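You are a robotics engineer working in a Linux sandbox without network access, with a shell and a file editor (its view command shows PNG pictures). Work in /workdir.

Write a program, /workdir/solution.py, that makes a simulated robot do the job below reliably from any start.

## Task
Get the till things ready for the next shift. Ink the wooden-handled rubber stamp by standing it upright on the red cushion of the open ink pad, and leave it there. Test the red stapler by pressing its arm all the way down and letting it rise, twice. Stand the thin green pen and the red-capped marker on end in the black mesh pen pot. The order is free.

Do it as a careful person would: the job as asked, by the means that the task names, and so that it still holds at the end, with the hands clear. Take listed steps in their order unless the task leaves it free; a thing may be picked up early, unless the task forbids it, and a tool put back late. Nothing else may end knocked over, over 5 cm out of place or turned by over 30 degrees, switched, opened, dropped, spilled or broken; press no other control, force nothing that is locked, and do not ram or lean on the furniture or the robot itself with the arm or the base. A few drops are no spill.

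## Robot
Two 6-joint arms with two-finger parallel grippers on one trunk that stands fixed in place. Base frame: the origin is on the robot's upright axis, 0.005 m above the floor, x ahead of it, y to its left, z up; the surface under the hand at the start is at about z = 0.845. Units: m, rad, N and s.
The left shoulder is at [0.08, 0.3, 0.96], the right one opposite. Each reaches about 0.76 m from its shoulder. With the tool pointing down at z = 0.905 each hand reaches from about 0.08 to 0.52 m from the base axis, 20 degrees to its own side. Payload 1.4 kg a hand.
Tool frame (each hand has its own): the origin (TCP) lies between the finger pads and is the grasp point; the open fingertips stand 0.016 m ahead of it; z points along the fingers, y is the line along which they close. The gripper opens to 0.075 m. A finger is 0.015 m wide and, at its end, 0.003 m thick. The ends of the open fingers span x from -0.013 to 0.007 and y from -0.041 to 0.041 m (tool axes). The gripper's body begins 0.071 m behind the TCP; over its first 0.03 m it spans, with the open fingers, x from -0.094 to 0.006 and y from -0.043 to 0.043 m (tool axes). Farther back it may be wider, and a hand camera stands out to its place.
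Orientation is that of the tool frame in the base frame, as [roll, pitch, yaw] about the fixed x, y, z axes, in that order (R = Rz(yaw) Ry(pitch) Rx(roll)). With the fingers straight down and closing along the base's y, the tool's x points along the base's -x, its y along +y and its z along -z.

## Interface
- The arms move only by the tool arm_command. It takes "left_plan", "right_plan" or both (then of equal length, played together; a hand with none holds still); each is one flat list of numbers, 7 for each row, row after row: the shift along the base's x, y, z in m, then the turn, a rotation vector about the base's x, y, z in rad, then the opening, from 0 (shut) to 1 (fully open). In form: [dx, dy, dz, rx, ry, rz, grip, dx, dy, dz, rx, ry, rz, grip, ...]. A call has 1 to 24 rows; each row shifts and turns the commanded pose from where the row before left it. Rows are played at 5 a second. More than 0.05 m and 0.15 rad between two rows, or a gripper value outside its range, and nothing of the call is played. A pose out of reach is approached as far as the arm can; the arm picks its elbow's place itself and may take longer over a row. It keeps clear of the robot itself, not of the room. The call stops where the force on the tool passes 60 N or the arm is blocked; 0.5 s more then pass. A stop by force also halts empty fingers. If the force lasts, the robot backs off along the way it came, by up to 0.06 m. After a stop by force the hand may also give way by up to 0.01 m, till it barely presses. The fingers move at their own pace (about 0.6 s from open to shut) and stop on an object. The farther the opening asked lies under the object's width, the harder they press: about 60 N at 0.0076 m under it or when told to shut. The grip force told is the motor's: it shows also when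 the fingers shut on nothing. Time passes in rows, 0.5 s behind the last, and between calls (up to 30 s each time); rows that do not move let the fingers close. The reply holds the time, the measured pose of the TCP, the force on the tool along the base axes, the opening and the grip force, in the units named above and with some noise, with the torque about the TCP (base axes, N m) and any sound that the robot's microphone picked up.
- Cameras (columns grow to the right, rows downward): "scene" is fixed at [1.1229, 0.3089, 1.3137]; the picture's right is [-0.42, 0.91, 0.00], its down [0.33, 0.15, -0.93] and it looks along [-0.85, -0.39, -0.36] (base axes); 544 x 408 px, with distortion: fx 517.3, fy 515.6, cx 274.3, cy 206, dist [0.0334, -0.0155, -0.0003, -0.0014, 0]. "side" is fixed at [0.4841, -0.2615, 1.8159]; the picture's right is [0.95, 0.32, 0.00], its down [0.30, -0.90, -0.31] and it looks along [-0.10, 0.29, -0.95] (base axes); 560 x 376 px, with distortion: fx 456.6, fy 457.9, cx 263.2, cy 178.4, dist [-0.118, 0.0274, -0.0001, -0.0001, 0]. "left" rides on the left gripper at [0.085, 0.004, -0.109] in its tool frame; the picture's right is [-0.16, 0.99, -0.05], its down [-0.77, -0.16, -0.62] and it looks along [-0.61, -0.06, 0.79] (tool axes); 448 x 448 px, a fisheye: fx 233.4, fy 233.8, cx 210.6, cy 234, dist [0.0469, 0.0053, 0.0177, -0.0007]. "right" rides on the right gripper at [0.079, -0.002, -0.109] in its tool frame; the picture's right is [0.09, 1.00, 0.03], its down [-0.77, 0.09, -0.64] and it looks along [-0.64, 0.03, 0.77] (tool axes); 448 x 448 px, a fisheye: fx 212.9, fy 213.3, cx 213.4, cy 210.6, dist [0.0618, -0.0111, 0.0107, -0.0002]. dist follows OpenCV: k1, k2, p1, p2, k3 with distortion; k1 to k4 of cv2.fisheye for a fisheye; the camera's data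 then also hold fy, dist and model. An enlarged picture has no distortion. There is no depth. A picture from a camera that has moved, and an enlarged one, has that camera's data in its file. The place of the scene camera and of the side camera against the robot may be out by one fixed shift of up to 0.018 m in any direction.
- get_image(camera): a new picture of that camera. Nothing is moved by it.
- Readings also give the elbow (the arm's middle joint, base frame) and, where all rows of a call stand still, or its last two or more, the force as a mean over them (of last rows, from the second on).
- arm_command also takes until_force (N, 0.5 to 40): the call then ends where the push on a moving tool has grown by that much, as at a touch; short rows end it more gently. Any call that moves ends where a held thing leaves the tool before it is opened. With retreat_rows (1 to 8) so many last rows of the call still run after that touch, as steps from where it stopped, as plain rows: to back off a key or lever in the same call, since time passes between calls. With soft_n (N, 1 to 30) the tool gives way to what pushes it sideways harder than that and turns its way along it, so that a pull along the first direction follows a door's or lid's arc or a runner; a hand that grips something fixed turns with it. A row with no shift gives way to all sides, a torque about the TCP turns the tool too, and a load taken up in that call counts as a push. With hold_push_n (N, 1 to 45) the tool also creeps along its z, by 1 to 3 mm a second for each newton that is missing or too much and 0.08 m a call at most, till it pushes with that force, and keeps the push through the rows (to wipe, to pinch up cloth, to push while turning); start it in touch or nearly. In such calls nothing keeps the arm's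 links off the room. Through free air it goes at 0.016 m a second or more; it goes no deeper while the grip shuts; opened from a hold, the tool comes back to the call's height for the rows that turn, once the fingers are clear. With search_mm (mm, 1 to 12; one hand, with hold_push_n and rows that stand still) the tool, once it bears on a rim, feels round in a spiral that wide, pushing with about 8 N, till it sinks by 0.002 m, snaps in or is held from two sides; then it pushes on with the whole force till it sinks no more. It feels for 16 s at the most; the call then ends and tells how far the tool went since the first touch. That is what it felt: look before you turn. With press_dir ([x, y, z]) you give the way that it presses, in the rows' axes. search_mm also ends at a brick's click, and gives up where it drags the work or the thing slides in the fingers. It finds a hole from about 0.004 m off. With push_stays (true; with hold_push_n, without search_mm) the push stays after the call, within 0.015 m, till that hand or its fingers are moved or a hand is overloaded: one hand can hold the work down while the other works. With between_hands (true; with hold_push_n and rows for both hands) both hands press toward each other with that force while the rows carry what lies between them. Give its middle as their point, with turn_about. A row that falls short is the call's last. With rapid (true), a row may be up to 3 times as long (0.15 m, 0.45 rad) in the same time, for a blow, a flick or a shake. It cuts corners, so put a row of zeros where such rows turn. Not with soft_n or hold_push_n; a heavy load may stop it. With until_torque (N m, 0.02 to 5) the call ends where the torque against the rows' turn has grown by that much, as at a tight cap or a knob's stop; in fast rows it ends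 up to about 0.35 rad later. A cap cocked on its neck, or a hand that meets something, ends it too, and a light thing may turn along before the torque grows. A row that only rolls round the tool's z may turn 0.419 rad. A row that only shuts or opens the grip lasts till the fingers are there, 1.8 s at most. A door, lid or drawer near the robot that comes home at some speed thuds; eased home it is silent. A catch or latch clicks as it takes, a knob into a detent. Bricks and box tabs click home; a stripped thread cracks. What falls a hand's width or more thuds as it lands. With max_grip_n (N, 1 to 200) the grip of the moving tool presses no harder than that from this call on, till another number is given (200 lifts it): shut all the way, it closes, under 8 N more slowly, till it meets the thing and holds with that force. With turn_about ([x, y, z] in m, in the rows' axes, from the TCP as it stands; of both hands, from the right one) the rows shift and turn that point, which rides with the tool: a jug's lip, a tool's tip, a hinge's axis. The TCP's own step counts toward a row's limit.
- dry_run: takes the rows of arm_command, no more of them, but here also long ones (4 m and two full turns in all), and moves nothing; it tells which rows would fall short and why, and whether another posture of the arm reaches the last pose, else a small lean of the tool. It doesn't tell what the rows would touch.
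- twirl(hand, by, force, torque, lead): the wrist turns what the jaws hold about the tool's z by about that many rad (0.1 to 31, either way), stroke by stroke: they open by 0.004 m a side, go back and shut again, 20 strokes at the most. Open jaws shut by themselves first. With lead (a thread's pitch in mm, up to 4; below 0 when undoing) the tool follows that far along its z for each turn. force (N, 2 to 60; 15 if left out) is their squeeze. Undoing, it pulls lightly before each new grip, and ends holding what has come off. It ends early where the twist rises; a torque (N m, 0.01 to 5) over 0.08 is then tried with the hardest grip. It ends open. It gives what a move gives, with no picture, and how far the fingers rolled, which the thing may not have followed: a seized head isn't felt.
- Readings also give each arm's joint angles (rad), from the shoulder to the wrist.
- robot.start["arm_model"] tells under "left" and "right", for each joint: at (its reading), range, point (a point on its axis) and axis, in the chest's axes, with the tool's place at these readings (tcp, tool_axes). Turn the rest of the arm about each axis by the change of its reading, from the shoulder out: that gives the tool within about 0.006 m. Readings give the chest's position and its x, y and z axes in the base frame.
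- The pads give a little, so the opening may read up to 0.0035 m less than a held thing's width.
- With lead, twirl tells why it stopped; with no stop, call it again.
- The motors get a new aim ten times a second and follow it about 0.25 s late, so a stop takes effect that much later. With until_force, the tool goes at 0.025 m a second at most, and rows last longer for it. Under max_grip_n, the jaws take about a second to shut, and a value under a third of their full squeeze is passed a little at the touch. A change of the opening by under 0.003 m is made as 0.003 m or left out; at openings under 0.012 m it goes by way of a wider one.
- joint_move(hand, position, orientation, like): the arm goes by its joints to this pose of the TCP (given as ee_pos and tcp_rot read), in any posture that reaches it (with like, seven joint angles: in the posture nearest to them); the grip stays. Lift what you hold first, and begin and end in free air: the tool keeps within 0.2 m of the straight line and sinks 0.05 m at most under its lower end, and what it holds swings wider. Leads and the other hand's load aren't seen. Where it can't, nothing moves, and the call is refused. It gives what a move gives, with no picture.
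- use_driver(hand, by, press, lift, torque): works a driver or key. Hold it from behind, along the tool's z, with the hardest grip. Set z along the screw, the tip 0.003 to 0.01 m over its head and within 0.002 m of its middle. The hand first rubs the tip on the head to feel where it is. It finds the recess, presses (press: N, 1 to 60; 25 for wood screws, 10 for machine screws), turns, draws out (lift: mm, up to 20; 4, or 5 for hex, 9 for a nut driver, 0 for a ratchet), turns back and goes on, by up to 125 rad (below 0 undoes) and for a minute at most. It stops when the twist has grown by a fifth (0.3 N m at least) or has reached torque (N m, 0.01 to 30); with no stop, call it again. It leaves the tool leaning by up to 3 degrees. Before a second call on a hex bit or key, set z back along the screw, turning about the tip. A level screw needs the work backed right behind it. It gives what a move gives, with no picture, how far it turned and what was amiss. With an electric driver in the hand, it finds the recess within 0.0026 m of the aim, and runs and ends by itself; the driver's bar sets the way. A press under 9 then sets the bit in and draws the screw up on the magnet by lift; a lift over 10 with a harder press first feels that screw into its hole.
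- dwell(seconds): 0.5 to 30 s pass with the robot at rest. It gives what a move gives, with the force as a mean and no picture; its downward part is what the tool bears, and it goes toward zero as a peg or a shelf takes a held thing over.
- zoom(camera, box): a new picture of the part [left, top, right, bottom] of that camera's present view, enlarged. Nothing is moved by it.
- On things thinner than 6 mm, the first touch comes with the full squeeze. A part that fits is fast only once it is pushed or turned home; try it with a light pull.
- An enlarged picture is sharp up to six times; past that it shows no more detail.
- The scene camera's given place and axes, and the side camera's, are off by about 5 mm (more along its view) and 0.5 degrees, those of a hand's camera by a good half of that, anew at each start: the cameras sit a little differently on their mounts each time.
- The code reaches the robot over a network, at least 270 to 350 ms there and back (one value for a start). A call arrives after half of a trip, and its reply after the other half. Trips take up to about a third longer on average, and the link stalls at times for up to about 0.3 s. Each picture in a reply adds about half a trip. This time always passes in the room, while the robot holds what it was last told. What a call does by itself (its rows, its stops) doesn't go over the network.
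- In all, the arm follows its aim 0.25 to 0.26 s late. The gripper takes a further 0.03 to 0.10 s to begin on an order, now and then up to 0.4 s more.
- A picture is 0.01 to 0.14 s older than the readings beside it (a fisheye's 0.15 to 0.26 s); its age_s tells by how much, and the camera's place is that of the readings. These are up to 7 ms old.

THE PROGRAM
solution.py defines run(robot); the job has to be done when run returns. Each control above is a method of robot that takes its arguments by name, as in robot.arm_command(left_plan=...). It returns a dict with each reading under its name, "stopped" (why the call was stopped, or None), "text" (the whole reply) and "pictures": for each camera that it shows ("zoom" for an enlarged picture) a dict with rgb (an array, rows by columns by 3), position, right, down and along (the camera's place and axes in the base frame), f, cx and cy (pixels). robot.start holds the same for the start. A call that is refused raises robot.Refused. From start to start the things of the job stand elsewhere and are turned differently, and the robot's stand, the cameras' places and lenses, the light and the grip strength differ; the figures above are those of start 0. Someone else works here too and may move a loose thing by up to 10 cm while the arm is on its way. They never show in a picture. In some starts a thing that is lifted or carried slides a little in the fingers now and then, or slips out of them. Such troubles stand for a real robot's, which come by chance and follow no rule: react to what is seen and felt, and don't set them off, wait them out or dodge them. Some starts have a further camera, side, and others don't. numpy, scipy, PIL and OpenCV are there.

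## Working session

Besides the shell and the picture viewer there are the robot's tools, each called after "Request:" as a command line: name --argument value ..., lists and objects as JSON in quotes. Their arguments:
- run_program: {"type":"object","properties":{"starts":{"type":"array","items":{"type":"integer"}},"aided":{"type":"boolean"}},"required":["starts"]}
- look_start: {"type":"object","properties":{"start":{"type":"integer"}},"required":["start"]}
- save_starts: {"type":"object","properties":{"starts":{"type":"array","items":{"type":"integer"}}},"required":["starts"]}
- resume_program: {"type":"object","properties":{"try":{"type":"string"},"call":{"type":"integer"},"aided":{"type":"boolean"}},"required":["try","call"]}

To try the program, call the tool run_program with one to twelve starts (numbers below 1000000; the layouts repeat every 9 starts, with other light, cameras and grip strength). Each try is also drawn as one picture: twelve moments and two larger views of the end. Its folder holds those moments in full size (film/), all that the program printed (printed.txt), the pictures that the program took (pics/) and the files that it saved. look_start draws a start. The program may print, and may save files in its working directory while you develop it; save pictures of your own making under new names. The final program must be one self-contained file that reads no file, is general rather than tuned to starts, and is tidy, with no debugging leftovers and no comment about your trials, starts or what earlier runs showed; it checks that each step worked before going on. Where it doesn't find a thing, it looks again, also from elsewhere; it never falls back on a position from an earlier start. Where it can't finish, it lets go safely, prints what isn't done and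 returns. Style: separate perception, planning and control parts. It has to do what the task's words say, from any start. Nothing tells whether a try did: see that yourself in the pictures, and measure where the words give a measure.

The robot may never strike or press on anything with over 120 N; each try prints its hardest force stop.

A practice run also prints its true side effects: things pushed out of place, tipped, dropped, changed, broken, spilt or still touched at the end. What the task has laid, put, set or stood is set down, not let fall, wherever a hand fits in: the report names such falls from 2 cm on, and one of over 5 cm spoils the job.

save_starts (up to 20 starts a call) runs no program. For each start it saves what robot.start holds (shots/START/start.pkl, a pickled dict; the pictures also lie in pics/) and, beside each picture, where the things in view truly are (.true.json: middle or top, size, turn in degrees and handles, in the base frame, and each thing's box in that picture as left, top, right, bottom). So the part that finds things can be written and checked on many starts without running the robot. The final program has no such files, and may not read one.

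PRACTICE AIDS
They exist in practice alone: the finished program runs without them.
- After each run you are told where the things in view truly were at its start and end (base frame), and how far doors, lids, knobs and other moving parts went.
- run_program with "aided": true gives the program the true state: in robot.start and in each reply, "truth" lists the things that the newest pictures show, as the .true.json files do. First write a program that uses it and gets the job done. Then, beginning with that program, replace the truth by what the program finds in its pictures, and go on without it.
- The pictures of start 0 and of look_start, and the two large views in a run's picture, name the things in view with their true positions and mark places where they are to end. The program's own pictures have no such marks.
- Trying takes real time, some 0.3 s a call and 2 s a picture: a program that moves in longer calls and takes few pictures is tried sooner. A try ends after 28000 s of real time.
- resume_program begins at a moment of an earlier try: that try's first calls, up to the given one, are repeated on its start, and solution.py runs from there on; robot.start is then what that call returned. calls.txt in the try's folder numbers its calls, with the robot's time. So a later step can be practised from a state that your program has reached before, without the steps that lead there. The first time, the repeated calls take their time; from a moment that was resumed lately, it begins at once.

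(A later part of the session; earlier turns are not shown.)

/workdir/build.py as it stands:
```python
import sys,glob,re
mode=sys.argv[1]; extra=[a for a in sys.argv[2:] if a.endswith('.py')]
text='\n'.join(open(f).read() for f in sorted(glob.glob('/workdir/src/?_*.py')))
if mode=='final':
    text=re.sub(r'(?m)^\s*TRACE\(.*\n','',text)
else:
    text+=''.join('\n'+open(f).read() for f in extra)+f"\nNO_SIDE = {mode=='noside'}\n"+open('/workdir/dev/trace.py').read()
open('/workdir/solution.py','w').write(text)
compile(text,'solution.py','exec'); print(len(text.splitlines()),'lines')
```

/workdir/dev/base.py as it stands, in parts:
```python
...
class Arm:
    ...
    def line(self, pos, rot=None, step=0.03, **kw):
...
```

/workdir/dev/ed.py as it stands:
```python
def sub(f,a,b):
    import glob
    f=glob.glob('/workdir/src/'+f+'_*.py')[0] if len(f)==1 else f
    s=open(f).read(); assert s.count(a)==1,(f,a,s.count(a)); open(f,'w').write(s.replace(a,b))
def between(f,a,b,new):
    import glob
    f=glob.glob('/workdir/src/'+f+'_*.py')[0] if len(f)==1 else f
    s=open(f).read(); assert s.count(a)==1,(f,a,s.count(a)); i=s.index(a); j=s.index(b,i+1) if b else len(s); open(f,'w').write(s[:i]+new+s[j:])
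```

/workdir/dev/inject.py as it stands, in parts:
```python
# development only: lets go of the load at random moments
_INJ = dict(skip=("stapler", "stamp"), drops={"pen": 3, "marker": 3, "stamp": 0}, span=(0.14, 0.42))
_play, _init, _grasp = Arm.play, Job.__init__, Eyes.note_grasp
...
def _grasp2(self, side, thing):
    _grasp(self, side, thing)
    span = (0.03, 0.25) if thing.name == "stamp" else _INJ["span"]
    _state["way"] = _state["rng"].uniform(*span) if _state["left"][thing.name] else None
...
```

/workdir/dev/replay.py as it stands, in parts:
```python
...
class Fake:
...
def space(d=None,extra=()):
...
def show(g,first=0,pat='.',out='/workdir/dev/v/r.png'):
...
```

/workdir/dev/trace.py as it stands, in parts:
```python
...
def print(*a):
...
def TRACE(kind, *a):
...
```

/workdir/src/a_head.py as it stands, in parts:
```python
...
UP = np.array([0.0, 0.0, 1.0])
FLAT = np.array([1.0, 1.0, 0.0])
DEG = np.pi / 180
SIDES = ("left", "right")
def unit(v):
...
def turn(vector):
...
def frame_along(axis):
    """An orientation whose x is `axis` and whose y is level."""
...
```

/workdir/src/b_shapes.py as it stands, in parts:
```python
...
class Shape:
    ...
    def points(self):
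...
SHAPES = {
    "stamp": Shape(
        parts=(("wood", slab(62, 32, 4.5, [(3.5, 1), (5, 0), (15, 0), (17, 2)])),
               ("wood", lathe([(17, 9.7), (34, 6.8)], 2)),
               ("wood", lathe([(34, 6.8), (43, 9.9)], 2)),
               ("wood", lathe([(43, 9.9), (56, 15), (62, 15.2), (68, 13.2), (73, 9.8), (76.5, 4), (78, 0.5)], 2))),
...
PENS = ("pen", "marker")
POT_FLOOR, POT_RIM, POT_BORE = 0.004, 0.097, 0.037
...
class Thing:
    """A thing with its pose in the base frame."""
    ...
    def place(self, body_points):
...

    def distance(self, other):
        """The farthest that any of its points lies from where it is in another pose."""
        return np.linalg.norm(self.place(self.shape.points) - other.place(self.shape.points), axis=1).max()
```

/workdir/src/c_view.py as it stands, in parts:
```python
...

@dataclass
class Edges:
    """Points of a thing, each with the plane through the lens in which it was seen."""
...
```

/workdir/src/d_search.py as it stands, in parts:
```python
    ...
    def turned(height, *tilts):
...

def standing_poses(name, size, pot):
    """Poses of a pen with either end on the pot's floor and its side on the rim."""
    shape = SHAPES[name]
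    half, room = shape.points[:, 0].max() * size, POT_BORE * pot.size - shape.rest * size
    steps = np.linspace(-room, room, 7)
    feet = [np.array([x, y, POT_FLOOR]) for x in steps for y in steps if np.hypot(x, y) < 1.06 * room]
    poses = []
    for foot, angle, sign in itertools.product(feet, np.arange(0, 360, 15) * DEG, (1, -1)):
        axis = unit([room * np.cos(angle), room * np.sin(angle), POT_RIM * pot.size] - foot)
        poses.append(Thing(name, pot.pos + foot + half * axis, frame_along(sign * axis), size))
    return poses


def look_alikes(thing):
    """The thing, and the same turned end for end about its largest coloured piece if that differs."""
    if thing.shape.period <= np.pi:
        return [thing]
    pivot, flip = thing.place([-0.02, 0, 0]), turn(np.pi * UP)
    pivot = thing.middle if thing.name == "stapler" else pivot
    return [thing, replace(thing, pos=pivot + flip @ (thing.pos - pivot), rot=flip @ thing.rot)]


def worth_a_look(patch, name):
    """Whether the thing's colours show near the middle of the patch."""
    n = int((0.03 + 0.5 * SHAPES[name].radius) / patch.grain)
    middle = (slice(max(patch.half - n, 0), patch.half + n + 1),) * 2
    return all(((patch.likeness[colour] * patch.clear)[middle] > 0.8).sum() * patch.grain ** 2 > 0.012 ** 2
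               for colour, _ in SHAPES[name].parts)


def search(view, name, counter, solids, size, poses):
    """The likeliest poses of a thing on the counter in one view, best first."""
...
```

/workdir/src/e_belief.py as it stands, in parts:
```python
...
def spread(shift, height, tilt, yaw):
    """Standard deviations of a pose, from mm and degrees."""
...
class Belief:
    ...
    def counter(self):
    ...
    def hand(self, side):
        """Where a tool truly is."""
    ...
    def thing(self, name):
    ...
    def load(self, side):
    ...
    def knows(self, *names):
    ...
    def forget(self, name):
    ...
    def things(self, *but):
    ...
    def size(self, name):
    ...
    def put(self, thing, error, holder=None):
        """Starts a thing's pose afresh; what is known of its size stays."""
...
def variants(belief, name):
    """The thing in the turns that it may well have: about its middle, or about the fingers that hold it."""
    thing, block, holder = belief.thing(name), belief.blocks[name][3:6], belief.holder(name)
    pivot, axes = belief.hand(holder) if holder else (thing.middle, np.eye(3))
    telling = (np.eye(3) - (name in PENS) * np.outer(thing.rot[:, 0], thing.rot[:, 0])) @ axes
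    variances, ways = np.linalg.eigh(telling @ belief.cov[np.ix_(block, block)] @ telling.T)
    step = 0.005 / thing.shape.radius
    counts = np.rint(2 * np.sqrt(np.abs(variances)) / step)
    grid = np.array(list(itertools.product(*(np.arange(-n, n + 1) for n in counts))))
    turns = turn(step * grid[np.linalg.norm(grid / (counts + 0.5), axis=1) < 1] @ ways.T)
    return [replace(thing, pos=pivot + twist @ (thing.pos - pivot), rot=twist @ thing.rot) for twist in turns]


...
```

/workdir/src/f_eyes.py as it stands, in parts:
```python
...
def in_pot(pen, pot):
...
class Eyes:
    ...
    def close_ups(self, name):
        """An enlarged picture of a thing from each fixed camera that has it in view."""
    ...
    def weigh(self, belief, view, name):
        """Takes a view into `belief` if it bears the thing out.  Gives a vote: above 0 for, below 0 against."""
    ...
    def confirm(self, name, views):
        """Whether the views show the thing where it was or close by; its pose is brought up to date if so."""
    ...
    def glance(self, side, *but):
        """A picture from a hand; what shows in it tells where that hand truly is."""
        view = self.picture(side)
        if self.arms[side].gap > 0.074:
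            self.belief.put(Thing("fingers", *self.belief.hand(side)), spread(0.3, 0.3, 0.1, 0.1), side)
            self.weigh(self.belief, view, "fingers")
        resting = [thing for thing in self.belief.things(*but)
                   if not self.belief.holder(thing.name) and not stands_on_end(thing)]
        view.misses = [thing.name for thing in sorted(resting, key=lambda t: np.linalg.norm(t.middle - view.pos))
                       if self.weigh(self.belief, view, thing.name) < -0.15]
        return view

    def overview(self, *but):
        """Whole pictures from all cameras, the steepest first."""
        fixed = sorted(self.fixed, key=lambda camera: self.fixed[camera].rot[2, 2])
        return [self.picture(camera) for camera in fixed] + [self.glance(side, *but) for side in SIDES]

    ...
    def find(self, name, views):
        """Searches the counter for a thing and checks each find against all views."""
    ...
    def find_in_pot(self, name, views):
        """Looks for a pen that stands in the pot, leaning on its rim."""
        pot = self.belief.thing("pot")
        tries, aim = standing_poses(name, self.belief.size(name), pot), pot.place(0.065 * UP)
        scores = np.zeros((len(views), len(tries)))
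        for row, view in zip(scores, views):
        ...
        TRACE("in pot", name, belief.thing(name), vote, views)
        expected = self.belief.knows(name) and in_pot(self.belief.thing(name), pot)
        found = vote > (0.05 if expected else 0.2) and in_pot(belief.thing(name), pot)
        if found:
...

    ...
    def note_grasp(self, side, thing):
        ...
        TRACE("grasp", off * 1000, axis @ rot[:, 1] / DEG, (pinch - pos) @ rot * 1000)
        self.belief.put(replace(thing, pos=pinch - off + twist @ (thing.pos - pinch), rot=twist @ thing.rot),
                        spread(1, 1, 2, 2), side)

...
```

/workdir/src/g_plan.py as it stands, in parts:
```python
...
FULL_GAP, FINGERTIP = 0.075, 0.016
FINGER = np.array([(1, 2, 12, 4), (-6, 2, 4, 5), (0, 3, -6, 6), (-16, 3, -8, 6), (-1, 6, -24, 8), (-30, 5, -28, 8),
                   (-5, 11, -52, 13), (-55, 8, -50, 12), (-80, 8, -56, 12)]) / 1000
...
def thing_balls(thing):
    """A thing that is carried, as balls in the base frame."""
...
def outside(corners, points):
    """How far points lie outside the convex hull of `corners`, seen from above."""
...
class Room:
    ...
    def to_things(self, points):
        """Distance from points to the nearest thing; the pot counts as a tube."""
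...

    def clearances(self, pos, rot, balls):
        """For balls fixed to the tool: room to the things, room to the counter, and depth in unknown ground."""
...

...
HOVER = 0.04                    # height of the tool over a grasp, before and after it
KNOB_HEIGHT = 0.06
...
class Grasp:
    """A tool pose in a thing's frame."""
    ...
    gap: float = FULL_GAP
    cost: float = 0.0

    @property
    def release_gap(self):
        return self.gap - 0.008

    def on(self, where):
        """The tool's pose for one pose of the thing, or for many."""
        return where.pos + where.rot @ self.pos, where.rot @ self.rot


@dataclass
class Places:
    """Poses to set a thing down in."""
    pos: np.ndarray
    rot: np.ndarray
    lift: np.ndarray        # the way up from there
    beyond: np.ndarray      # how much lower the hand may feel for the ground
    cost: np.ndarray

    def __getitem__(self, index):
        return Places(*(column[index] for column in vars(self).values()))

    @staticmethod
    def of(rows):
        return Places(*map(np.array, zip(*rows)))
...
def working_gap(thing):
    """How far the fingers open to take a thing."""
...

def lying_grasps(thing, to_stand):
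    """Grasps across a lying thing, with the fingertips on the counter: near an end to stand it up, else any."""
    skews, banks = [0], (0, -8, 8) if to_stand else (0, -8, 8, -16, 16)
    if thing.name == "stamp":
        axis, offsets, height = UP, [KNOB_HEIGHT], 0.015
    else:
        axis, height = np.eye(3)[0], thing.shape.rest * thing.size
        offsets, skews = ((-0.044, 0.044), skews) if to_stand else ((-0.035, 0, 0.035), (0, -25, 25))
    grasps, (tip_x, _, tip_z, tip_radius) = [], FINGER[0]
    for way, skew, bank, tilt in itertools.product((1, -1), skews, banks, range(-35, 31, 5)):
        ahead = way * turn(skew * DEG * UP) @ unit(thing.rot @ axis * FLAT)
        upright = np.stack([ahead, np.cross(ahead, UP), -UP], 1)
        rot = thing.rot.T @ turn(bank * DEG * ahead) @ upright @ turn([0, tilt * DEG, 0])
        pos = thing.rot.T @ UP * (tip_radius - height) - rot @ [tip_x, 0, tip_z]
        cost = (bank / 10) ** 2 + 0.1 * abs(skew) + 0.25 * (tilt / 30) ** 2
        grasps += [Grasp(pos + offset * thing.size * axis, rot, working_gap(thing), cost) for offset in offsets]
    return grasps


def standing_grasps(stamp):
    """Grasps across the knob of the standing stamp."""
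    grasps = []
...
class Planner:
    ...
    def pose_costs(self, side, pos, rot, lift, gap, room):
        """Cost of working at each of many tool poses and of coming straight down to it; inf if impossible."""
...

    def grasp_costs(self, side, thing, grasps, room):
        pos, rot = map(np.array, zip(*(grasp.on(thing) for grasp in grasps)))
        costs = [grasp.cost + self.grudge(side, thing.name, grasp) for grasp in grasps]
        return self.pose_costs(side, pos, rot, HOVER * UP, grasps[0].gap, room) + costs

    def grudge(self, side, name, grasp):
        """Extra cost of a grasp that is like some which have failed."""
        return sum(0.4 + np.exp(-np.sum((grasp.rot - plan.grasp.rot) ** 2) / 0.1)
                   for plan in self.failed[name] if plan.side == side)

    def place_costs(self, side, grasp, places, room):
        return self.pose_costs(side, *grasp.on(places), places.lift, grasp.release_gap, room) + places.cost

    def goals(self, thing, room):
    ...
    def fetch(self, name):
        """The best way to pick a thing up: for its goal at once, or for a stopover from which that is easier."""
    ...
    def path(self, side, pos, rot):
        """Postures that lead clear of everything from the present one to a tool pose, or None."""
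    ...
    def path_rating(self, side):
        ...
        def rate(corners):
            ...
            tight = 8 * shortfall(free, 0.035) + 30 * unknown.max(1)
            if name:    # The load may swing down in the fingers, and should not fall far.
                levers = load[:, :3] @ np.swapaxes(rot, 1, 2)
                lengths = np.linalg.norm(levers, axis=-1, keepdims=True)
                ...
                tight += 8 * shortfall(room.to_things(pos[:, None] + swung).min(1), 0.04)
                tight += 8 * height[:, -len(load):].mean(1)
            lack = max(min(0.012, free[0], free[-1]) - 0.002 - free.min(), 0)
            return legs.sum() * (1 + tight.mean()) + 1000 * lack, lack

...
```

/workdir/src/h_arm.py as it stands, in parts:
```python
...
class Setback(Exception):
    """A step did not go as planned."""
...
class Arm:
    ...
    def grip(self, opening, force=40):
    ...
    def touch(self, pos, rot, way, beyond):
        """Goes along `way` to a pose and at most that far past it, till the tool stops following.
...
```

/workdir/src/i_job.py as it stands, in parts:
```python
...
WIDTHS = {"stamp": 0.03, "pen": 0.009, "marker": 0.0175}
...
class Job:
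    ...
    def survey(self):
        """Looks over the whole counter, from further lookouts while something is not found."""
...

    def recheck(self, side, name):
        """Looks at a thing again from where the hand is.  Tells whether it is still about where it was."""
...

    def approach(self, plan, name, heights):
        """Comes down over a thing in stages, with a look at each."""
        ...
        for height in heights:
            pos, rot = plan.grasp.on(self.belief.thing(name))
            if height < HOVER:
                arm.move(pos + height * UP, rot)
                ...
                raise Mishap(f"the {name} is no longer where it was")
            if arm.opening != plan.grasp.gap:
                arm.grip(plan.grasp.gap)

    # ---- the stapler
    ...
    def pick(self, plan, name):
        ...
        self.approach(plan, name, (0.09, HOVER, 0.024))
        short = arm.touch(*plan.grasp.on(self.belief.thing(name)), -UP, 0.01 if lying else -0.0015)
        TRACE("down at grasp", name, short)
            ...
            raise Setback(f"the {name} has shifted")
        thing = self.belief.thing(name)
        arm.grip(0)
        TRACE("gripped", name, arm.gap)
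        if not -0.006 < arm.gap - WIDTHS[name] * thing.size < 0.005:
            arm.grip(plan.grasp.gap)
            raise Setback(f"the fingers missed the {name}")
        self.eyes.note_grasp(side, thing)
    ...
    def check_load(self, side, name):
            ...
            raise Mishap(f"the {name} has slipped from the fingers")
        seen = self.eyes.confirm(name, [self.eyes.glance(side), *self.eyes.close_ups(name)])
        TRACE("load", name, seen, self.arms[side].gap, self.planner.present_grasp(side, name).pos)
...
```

View /workdir/dev/v/p.png

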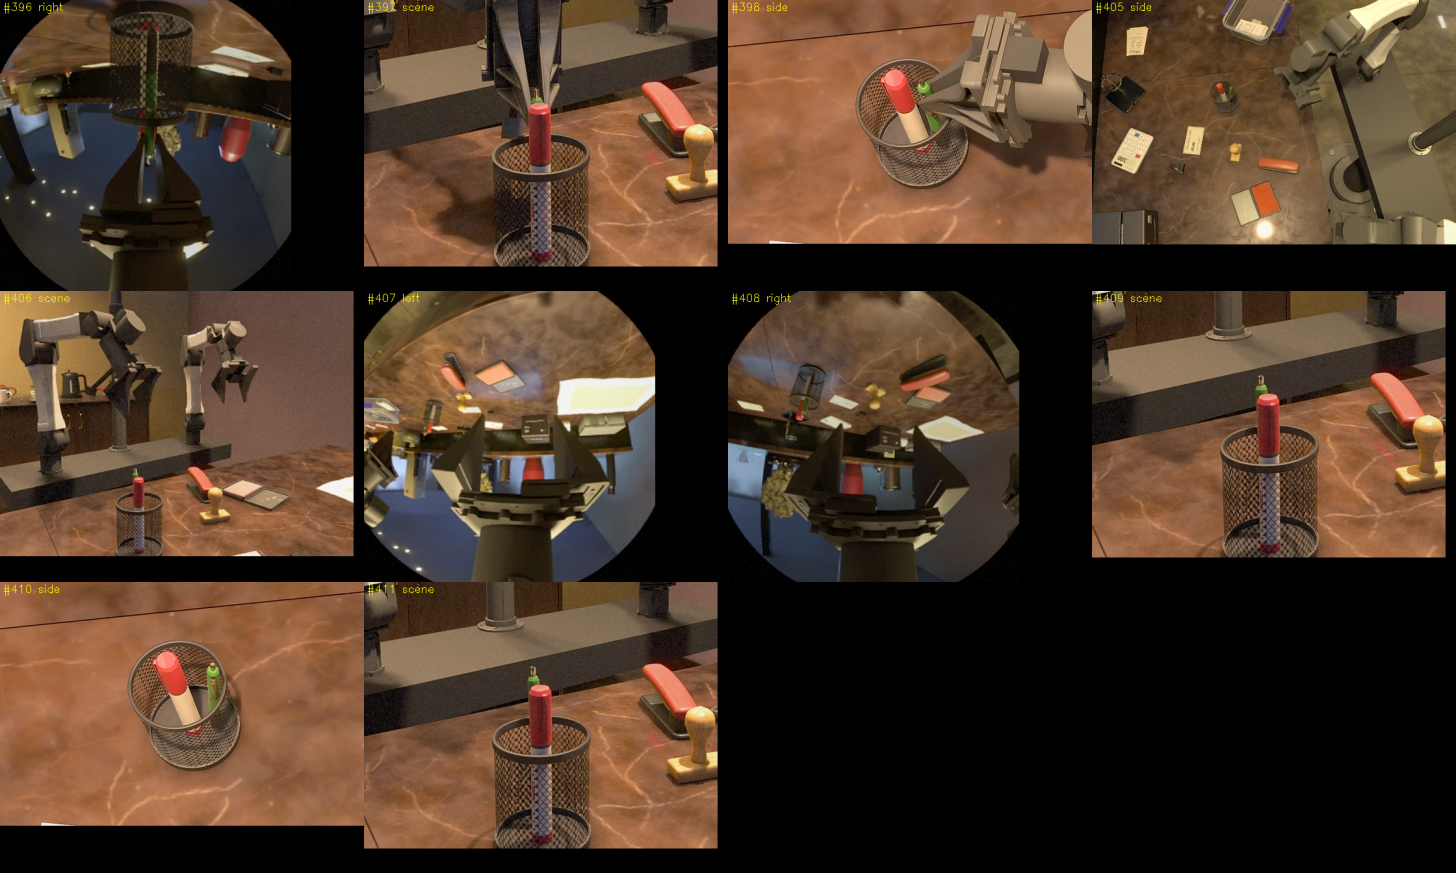

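```bash
cd /workdir/dev; cat > p.py <<'EOF'
from ed import *
sub('b','''    def distance(self, other):''','''    def turned(self, twist, pivot):
        return replace(self, pos=pivot + twist @ (self.pos - pivot), rot=twist @ self.rot)

    def distance(self, other):''')
sub('e','''[replace(thing, pos=pivot + twist @ (thing.pos - pivot), rot=twist @ thing.rot) for twist in turns]''','''[thing.turned(twist, pivot) for twist in turns]''')
between('d','def standing_poses','def worth_a_look','''def standing_poses(name, size, pot):
    """Poses of a pen with either end on the pot's floor: upright, or with its side on the rim."""
    shape = SHAPES[name]
    half, room = shape.points[:, 0].max() * size, POT_BORE * pot.size - shape.rest * size
    steps = np.linspace(-room, room, 7)
    feet = [np.array([x, y, POT_FLOOR]) for x in steps for y in steps if np.hypot(x, y) < 1.06 * room]
    rim = [turn(angle * DEG * UP) @ [room, 0, POT_RIM * pot.size] for angle in range(0, 360, 15)]
    return [Thing(name, pot.pos + foot + half * axis, frame_along(sign * axis), size)
            for foot in feet for axis in (UP, *unit(rim - foot)) for sign in (1, -1)]


def look_alikes(thing):
    """The thing, and the same turned end for end about its largest coloured piece if that differs."""
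    if thing.shape.period <= np.pi:
        return [thing]
    pivot = thing.middle if thing.name == "stapler" else thing.place([-0.02, 0, 0])
    return [thing, thing.turned(turn(np.pi * UP), pivot)]


''')
sub('f','''        tries, aim = standing_poses(name, self.belief.size(name), pot), pot.place(0.065 * UP)
''','''        expected = [thing for thing in self.belief.things() if thing.name == name and in_pot(thing, pot)]
        tries, aim = expected + standing_poses(name, self.belief.size(name), pot), pot.place(0.065 * UP)
''')
sub('f','''        expected = self.belief.knows(name) and in_pot(self.belief.thing(name), pot)
''','')
sub('f','''        self.belief.put(replace(thing, pos=pinch - off + twist @ (thing.pos - pinch), rot=twist @ thing.rot),
                        spread(1, 1, 2, 2), side)''','''        self.belief.put(replace(thing, pos=thing.pos - off).turned(twist, pinch - off), spread(1, 1, 2, 2), side)''')
sub('g','''PALM =''','''TIP, TIP_RADIUS = FINGER[0, :3] * [1, 0, 1], FINGER[0, 3]
PALM =''')
between('g','''    cost: float = 0.0

    @property
    def release_gap''','''@dataclass
class Places''','''    cost: float = 0.0
    skew: float = 0.0       # the fingers come down turned by this much, and turn the thing as they shut

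    @property
    def open_gap(self):
        return min((self.gap + 0.014 * abs(np.sin(self.skew))) / np.cos(self.skew), FULL_GAP)

    @property
    def release_gap(self):
        return self.gap - 0.008

    def on(self, where):
        """The tool's pose for one pose of the held thing, or for many."""
        return where.pos + where.rot @ self.pos, where.rot @ self.rot

    def swung(self, thing, share=1.0):
        """A resting thing as the shutting fingers turn it."""
        return thing.turned(turn(share * self.skew * UP), thing.pos + thing.rot @ (self.pos + self.rot @ TIP))

    def onto(self, thing):
        """The tool's pose for taking a resting thing."""
        return self.on(self.swung(thing))


''')
between('g','def lying_grasps','def standing_grasps','''def lying_grasps(thing, to_stand):
    """Grasps across a lying thing, with the fingertips on the counter: near an end to stand it up, else any."""
    slants = [(0, bank) for bank in ((0, -8, 8) if to_stand else (0, -8, 8, -16, 16))]
    if thing.name == "stamp":
        axis, offsets, height = UP, [KNOB_HEIGHT], 0.015
    else:
        axis, height = np.eye(3)[0], thing.shape.rest * thing.size
        offsets = (-0.044, 0.044) if to_stand else (-0.052, -0.035, 0, 0.035, 0.052)
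        slants += [] if to_stand else [(skew, 0) for skew in (-15, 15, -30, 30, -45, 45)]
    grasps = []
    for way, (skew, bank), tilt, offset in itertools.product((1, -1), slants, range(-35, 31, 5), offsets):
        ahead = way * unit(thing.rot @ axis * FLAT)
        upright = np.stack([ahead, np.cross(ahead, UP), -UP], 1)
        rot = thing.rot.T @ turn(bank * DEG * ahead) @ upright @ turn([0, tilt * DEG, 0])
        pos = offset * thing.size * axis + thing.rot.T @ UP * (TIP_RADIUS - height) - rot @ TIP
        cost = (bank / 10) ** 2 + abs(skew) / 20 + 0.25 * (tilt / 30) ** 2 + 0.7 * (abs(offset * axis[0]) > 0.05)
        grasps.append(Grasp(pos, rot, working_gap(thing), cost, skew * DEG))
    return grasps


''')
between('g','    def grasp_costs','    def grudge','''    def grasp_costs(self, side, thing, grasps, room):
        pos, rot = map(np.array, zip(*(grasp.onto(thing) for grasp in grasps)))
        costs = np.array([grasp.cost + self.grudge(side, thing.name, grasp) for grasp in grasps])
        gaps = np.array([grasp.open_gap for grasp in grasps])
        for gap in set(gaps):
            costs[gaps == gap] += self.pose_costs(side, pos[gaps == gap], rot[gaps == gap], HOVER * UP, gap, room)
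        needed = min(room.around(thing) - 0.0005, 0.005)
        for k in np.flatnonzero(costs < np.inf):
            if grasps[k].skew and min(room.around(grasps[k].swung(thing, share / 4)) for share in range(1, 5)) < needed:
                costs[k] = np.inf
        return costs

''')
sub('g','''    def clearances(self''','''    def around(self, thing):
        """The room between a thing and the others."""
        balls = thing_balls(thing)
        return (self.to_things(balls[:, :3]) - balls[:, 3]).min()

    def clearances(self''')
sub('g','''            if name:    # The load may swing down in the fingers, and should not fall far.
''','''            if name:    # The load may swing down in the fingers, and should neither fall far nor off the counter.
''')
sub('g','''                tight += 8 * height[:, -len(load):].mean(1)
''','''                tight += 8 * height[:, -len(load):].mean(1)
                tight += 300 * np.maximum(outside(self.footprints, pos + levers.mean(1)), 0)
''')
sub('i','''            pos, rot = plan.grasp.on(self.belief.thing(name))
''','''            pos, rot = plan.grasp.onto(self.belief.thing(name))
''')
sub('i','''            if arm.opening != plan.grasp.gap:
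                arm.grip(plan.grasp.gap)
''','''            if arm.opening != plan.grasp.open_gap:
                arm.grip(plan.grasp.open_gap)
''')
sub('i','''arm.touch(*plan.grasp.on(self.belief.thing(name)), -UP''','''arm.touch(*plan.grasp.onto(self.belief.thing(name)), -UP''')
sub('i','''        thing = self.belief.thing(name)
        arm.grip(0)
''','''        thing = self.belief.thing(name)
        if name in PENS and abs(plan.grasp.onto(thing)[1][2, 1]) > 0.07:    # Banked fingers get lower when narrower.
            arm.grip(WIDTHS[name] + 0.01)
            arm.touch(*plan.grasp.onto(thing), -UP, 0.01)
        arm.grip(0)
''')
sub('i','''            arm.grip(plan.grasp.gap)
            raise''','''            arm.grip(plan.grasp.open_gap)
            raise''')
between('i','    def recheck','    def approach','''    def follow_up(self, view, name):
        """Brings the place of a resting thing up to date, from a hand's view or else by a search.  Tells if it did."""
        return (self.eyes.confirm(name, [view, *self.eyes.close_ups(name)])
                or self.eyes.find(name, self.eyes.overview(name)))

    def look(self, side, *but):
        """A view from a hand.  What does not show in it where it was is looked for."""
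        view, missed = self.eyes.glance(side, *but)
        for name in missed:
            self.follow_up(view, name)
        return view

    def recheck(self, side, name):
        """Looks at a thing again from where the hand is.  Tells whether it is still about where it was."""
        before = self.belief.thing(name)
        if not self.follow_up(self.look(side, name), name):
            raise Setback(f"the {name} is out of sight")
        TRACE("recheck", name, before.distance(self.belief.thing(name)))
        return before.distance(self.belief.thing(name)) < 0.012

''')
sub('i','''[self.eyes.glance(side), *self.eyes.close_ups(name)]''','''[self.look(side), *self.eyes.close_ups(name)]''')
sub('f','''        """A picture from a hand; what shows in it tells where that hand truly is."""''','''        """A picture from a hand, which tells where that hand truly is, and the things that it fails to show."""''')
sub('f','''        view.misses = [thing.name for thing in sorted(resting, key=lambda t: np.linalg.norm(t.middle - view.pos))
                       if self.weigh(self.belief, view, thing.name) < -0.15]
        return view
''','''        resting.sort(key=lambda thing: np.linalg.norm(thing.middle - view.pos))
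        return view, [thing.name for thing in resting if self.weigh(self.belief, view, thing.name) < -0.15]
''')
sub('f','''[self.glance(side, *but) for side in SIDES]''','''[self.glance(side, *but)[0] for side in SIDES]''')
EOF
python p.py; cat > feas.py <<'EOF'
"""feas.py RUN name: for which places of a lying pen round the pot there is a plan."""
import sys; sys.path.insert(0,'/workdir/dev')
from replay import *
import io,contextlib,time
d,name=sys.argv[1:3]; g=space(); g['TRACE']=lambda *a:None; cv2=g['cv2']
job=g['Job'](Fake(d)); job.survey(); B=job.belief; rng=np.random.default_rng(1); pot=B.thing('pot'); th0=B.thing(name)
B.forget('marker' if name=='pen' else 'pen')
im=np.full((600,600,3),255,np.uint8); P=lambda p:(int(300-(p[1]-pot.pos[1])*1300),int(260-(p[0]-pot.pos[0])*1300))
for t in B.things(name): cv2.polylines(im,[cv2.convexHull(np.array([P(q) for q in t.place(t.shape.points)]))],True,(0,0,0),2)
cv2.line(im,P(pot.pos),P(job.arms['right'].body.base),(200,200,200),1)
room=job.planner.room('right',name); n=ok=0; t0=time.time()
while n<int(sys.argv[3]):
    a,r=rng.uniform(0,6.283),rng.uniform(0.045,0.13)
    th=g['replace'](th0,pos=np.array([pot.pos[0]+r*np.cos(a),pot.pos[1]+r*np.sin(a),th0.pos[2]]),rot=g['turn']([0,0,rng.uniform(0,6.283)]))
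    if not 0<room.around(th)<0.03: continue
    B.put(th,g['spread'](1,1,1,1)); p=job.planner.fetch(name); n+=1; ok+=p is not None
    cv2.line(im,P(th.place([-.07,0,0])),P(th.place([.07,0,0])),(255,0,0) if p is None else (0,160,0) if p.cost<5 else (0,0,255),2 if p is None else 1)
print(d,ok,n,round((time.time()-t0)/n,1)); Image.fromarray(im).save(f'/workdir/dev/v/f{d[-2:]}.png')
EOF
cd ..; (timeout 540 python dev/feas.py runs/016_start29 pen 60 & timeout 540 python dev/feas.py runs/016_start27 marker 60; wait); python -c "
from PIL import Image;import numpy as np
Image.fromarray(np.hstack([np.array(Image.open(f'/workdir/dev/v/f{k}.png')) for k in (29,27)])).save('/workdir/dev/v/f.png')"
```

```text
Traceback (most recent call last):
  File "/workdir/dev/feas.py", line 6, in <module>
    job=g['Job'](Fake(d)); job.survey(); B=job.belief; rng=np.random.default_rng(1); pot=B.thing('pot'); th0=B.thing(name)
                           ~~~~~~~~~~^^
  File "/workdir/src/i_job.py", line 52, in survey
    self.stand_back(side, station)
    ~~~~~~~~~~~~~~~^^^^^^^^^^^^^^^
  File "/workdir/src/i_job.py", line 43, in stand_back
    self.travel(side, *self.planner.station(side, *station))
    ~~~~~~~~~~~^^^^^^^^^^^^^^^^^^^^^^^^^^^^^^^^^^^^^^^^^^^^^
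  File "/workdir/src/i_job.py", line 36, in travel
    raise Setback(f"the {side} hand did not arrive")
sol.Setback: the right hand did not arrive
Traceback (most recent call last):
  File "/workdir/dev/feas.py", line 6, in <module>
    job=g['Job'](Fake(d)); job.survey(); B=job.belief; rng=np.random.default_rng(1); pot=B.thing('pot'); th0=B.thing(name)
                           ~~~~~~~~~~^^
  File "/workdir/src/i_job.py", line 52, in survey
    self.stand_back(side, station)
    ~~~~~~~~~~~~~~~^^^^^^^^^^^^^^^
  File "/workdir/src/i_job.py", line 43, in stand_back
    self.travel(side, *self.planner.station(side, *station))
    ~~~~~~~~~~~^^^^^^^^^^^^^^^^^^^^^^^^^^^^^^^^^^^^^^^^^^^^^
  File "/workdir/src/i_job.py", line 36, in travel
    raise Setback(f"the {side} hand did not arrive")
sol.Setback: the right hand did not arrive
Traceback (most recent call last):
  File "<string>", line 3, in <module>
    Image.fromarray(np.hstack([np.array(Image.open(f'/workdir/dev/v/f{k}.png')) for k in (29,27)])).save('/workdir/dev/v/f.png')
                                        ~~~~~~~~~~^^^^^^^^^^^^^^^^^^^^^^^^^^^^
FileNotFoundError: [Errno 2] No such file or directory: '/workdir/dev/v/f29.png'
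```

View /workdir/dev/v/f.png

```text
The path /workdir/dev/v/f.png does not exist. Please provide a valid path.
```

```bash
cd /workdir; sed -i 's/job.survey()/job.take_stock()/' dev/feas.py; cat > dev/feas.sh <<'EOF'
(timeout 540 python dev/feas.py runs/016_start29 pen 60 & timeout 540 python dev/feas.py runs/016_start27 marker 60; wait); python -c "
from PIL import Image;import numpy as np
Image.fromarray(np.hstack([np.array(Image.open(f'/workdir/dev/v/f{k}.png')) for k in (29,27)])).save('/workdir/dev/v/f.png')"
EOF
bash dev/feas.sh
```

```text
runs/016_start29 22 60 1.9
runs/016_start27 28 60 2.1
```

View /workdir/dev/v/f.png

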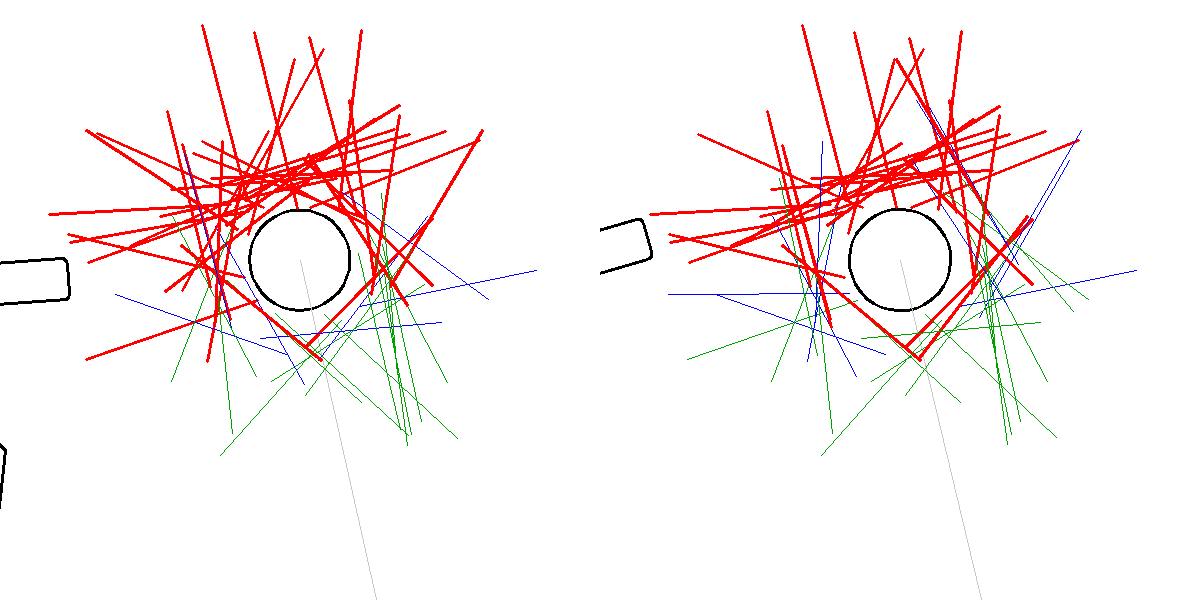

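```bash
cd /workdir/dev; cat > p.py <<'EOF'
from ed import *
sub('g','''    slants = [(0, bank) for bank in ((0, -8, 8) if to_stand else (0, -8, 8, -16, 16))]
''','''    slants = [(0, bank) for bank in ((0, -8, 8) if to_stand else (0, -8, 8, -16, 16))]
    tilts = range(-35, 31, 5) if to_stand else range(-45, 46, 5)
''')
sub('g','''slants, range(-35, 31, 5), offsets)''','''slants, tilts, offsets)''')
EOF
python p.py; cd ..; bash dev/feas.sh; sed 's/skip=("stapler", "stamp"), drops={"pen": 3, "marker": 3, "stamp": 0}/skip=("stapler", "pen", "marker"), drops={"pen": 0, "marker": 0, "stamp": 3}/; s/(0.03, 0.25)/(0.04, 0.2)/' dev/inject.py > dev/inject_stamp.py; python build.py noside dev/inject_stamp.py; python - <<'EOF'
import pickle,glob
print([int(f.split('/')[1]) for f in sorted(glob.glob('shots/*/start.pkl')) if 'side' not in pickle.load(open(f,'rb'))['pictures']])
EOF
```

```text
runs/016_start29 30 60 2.0
runs/016_start27 32 60 2.2
1930 lines
[]
```

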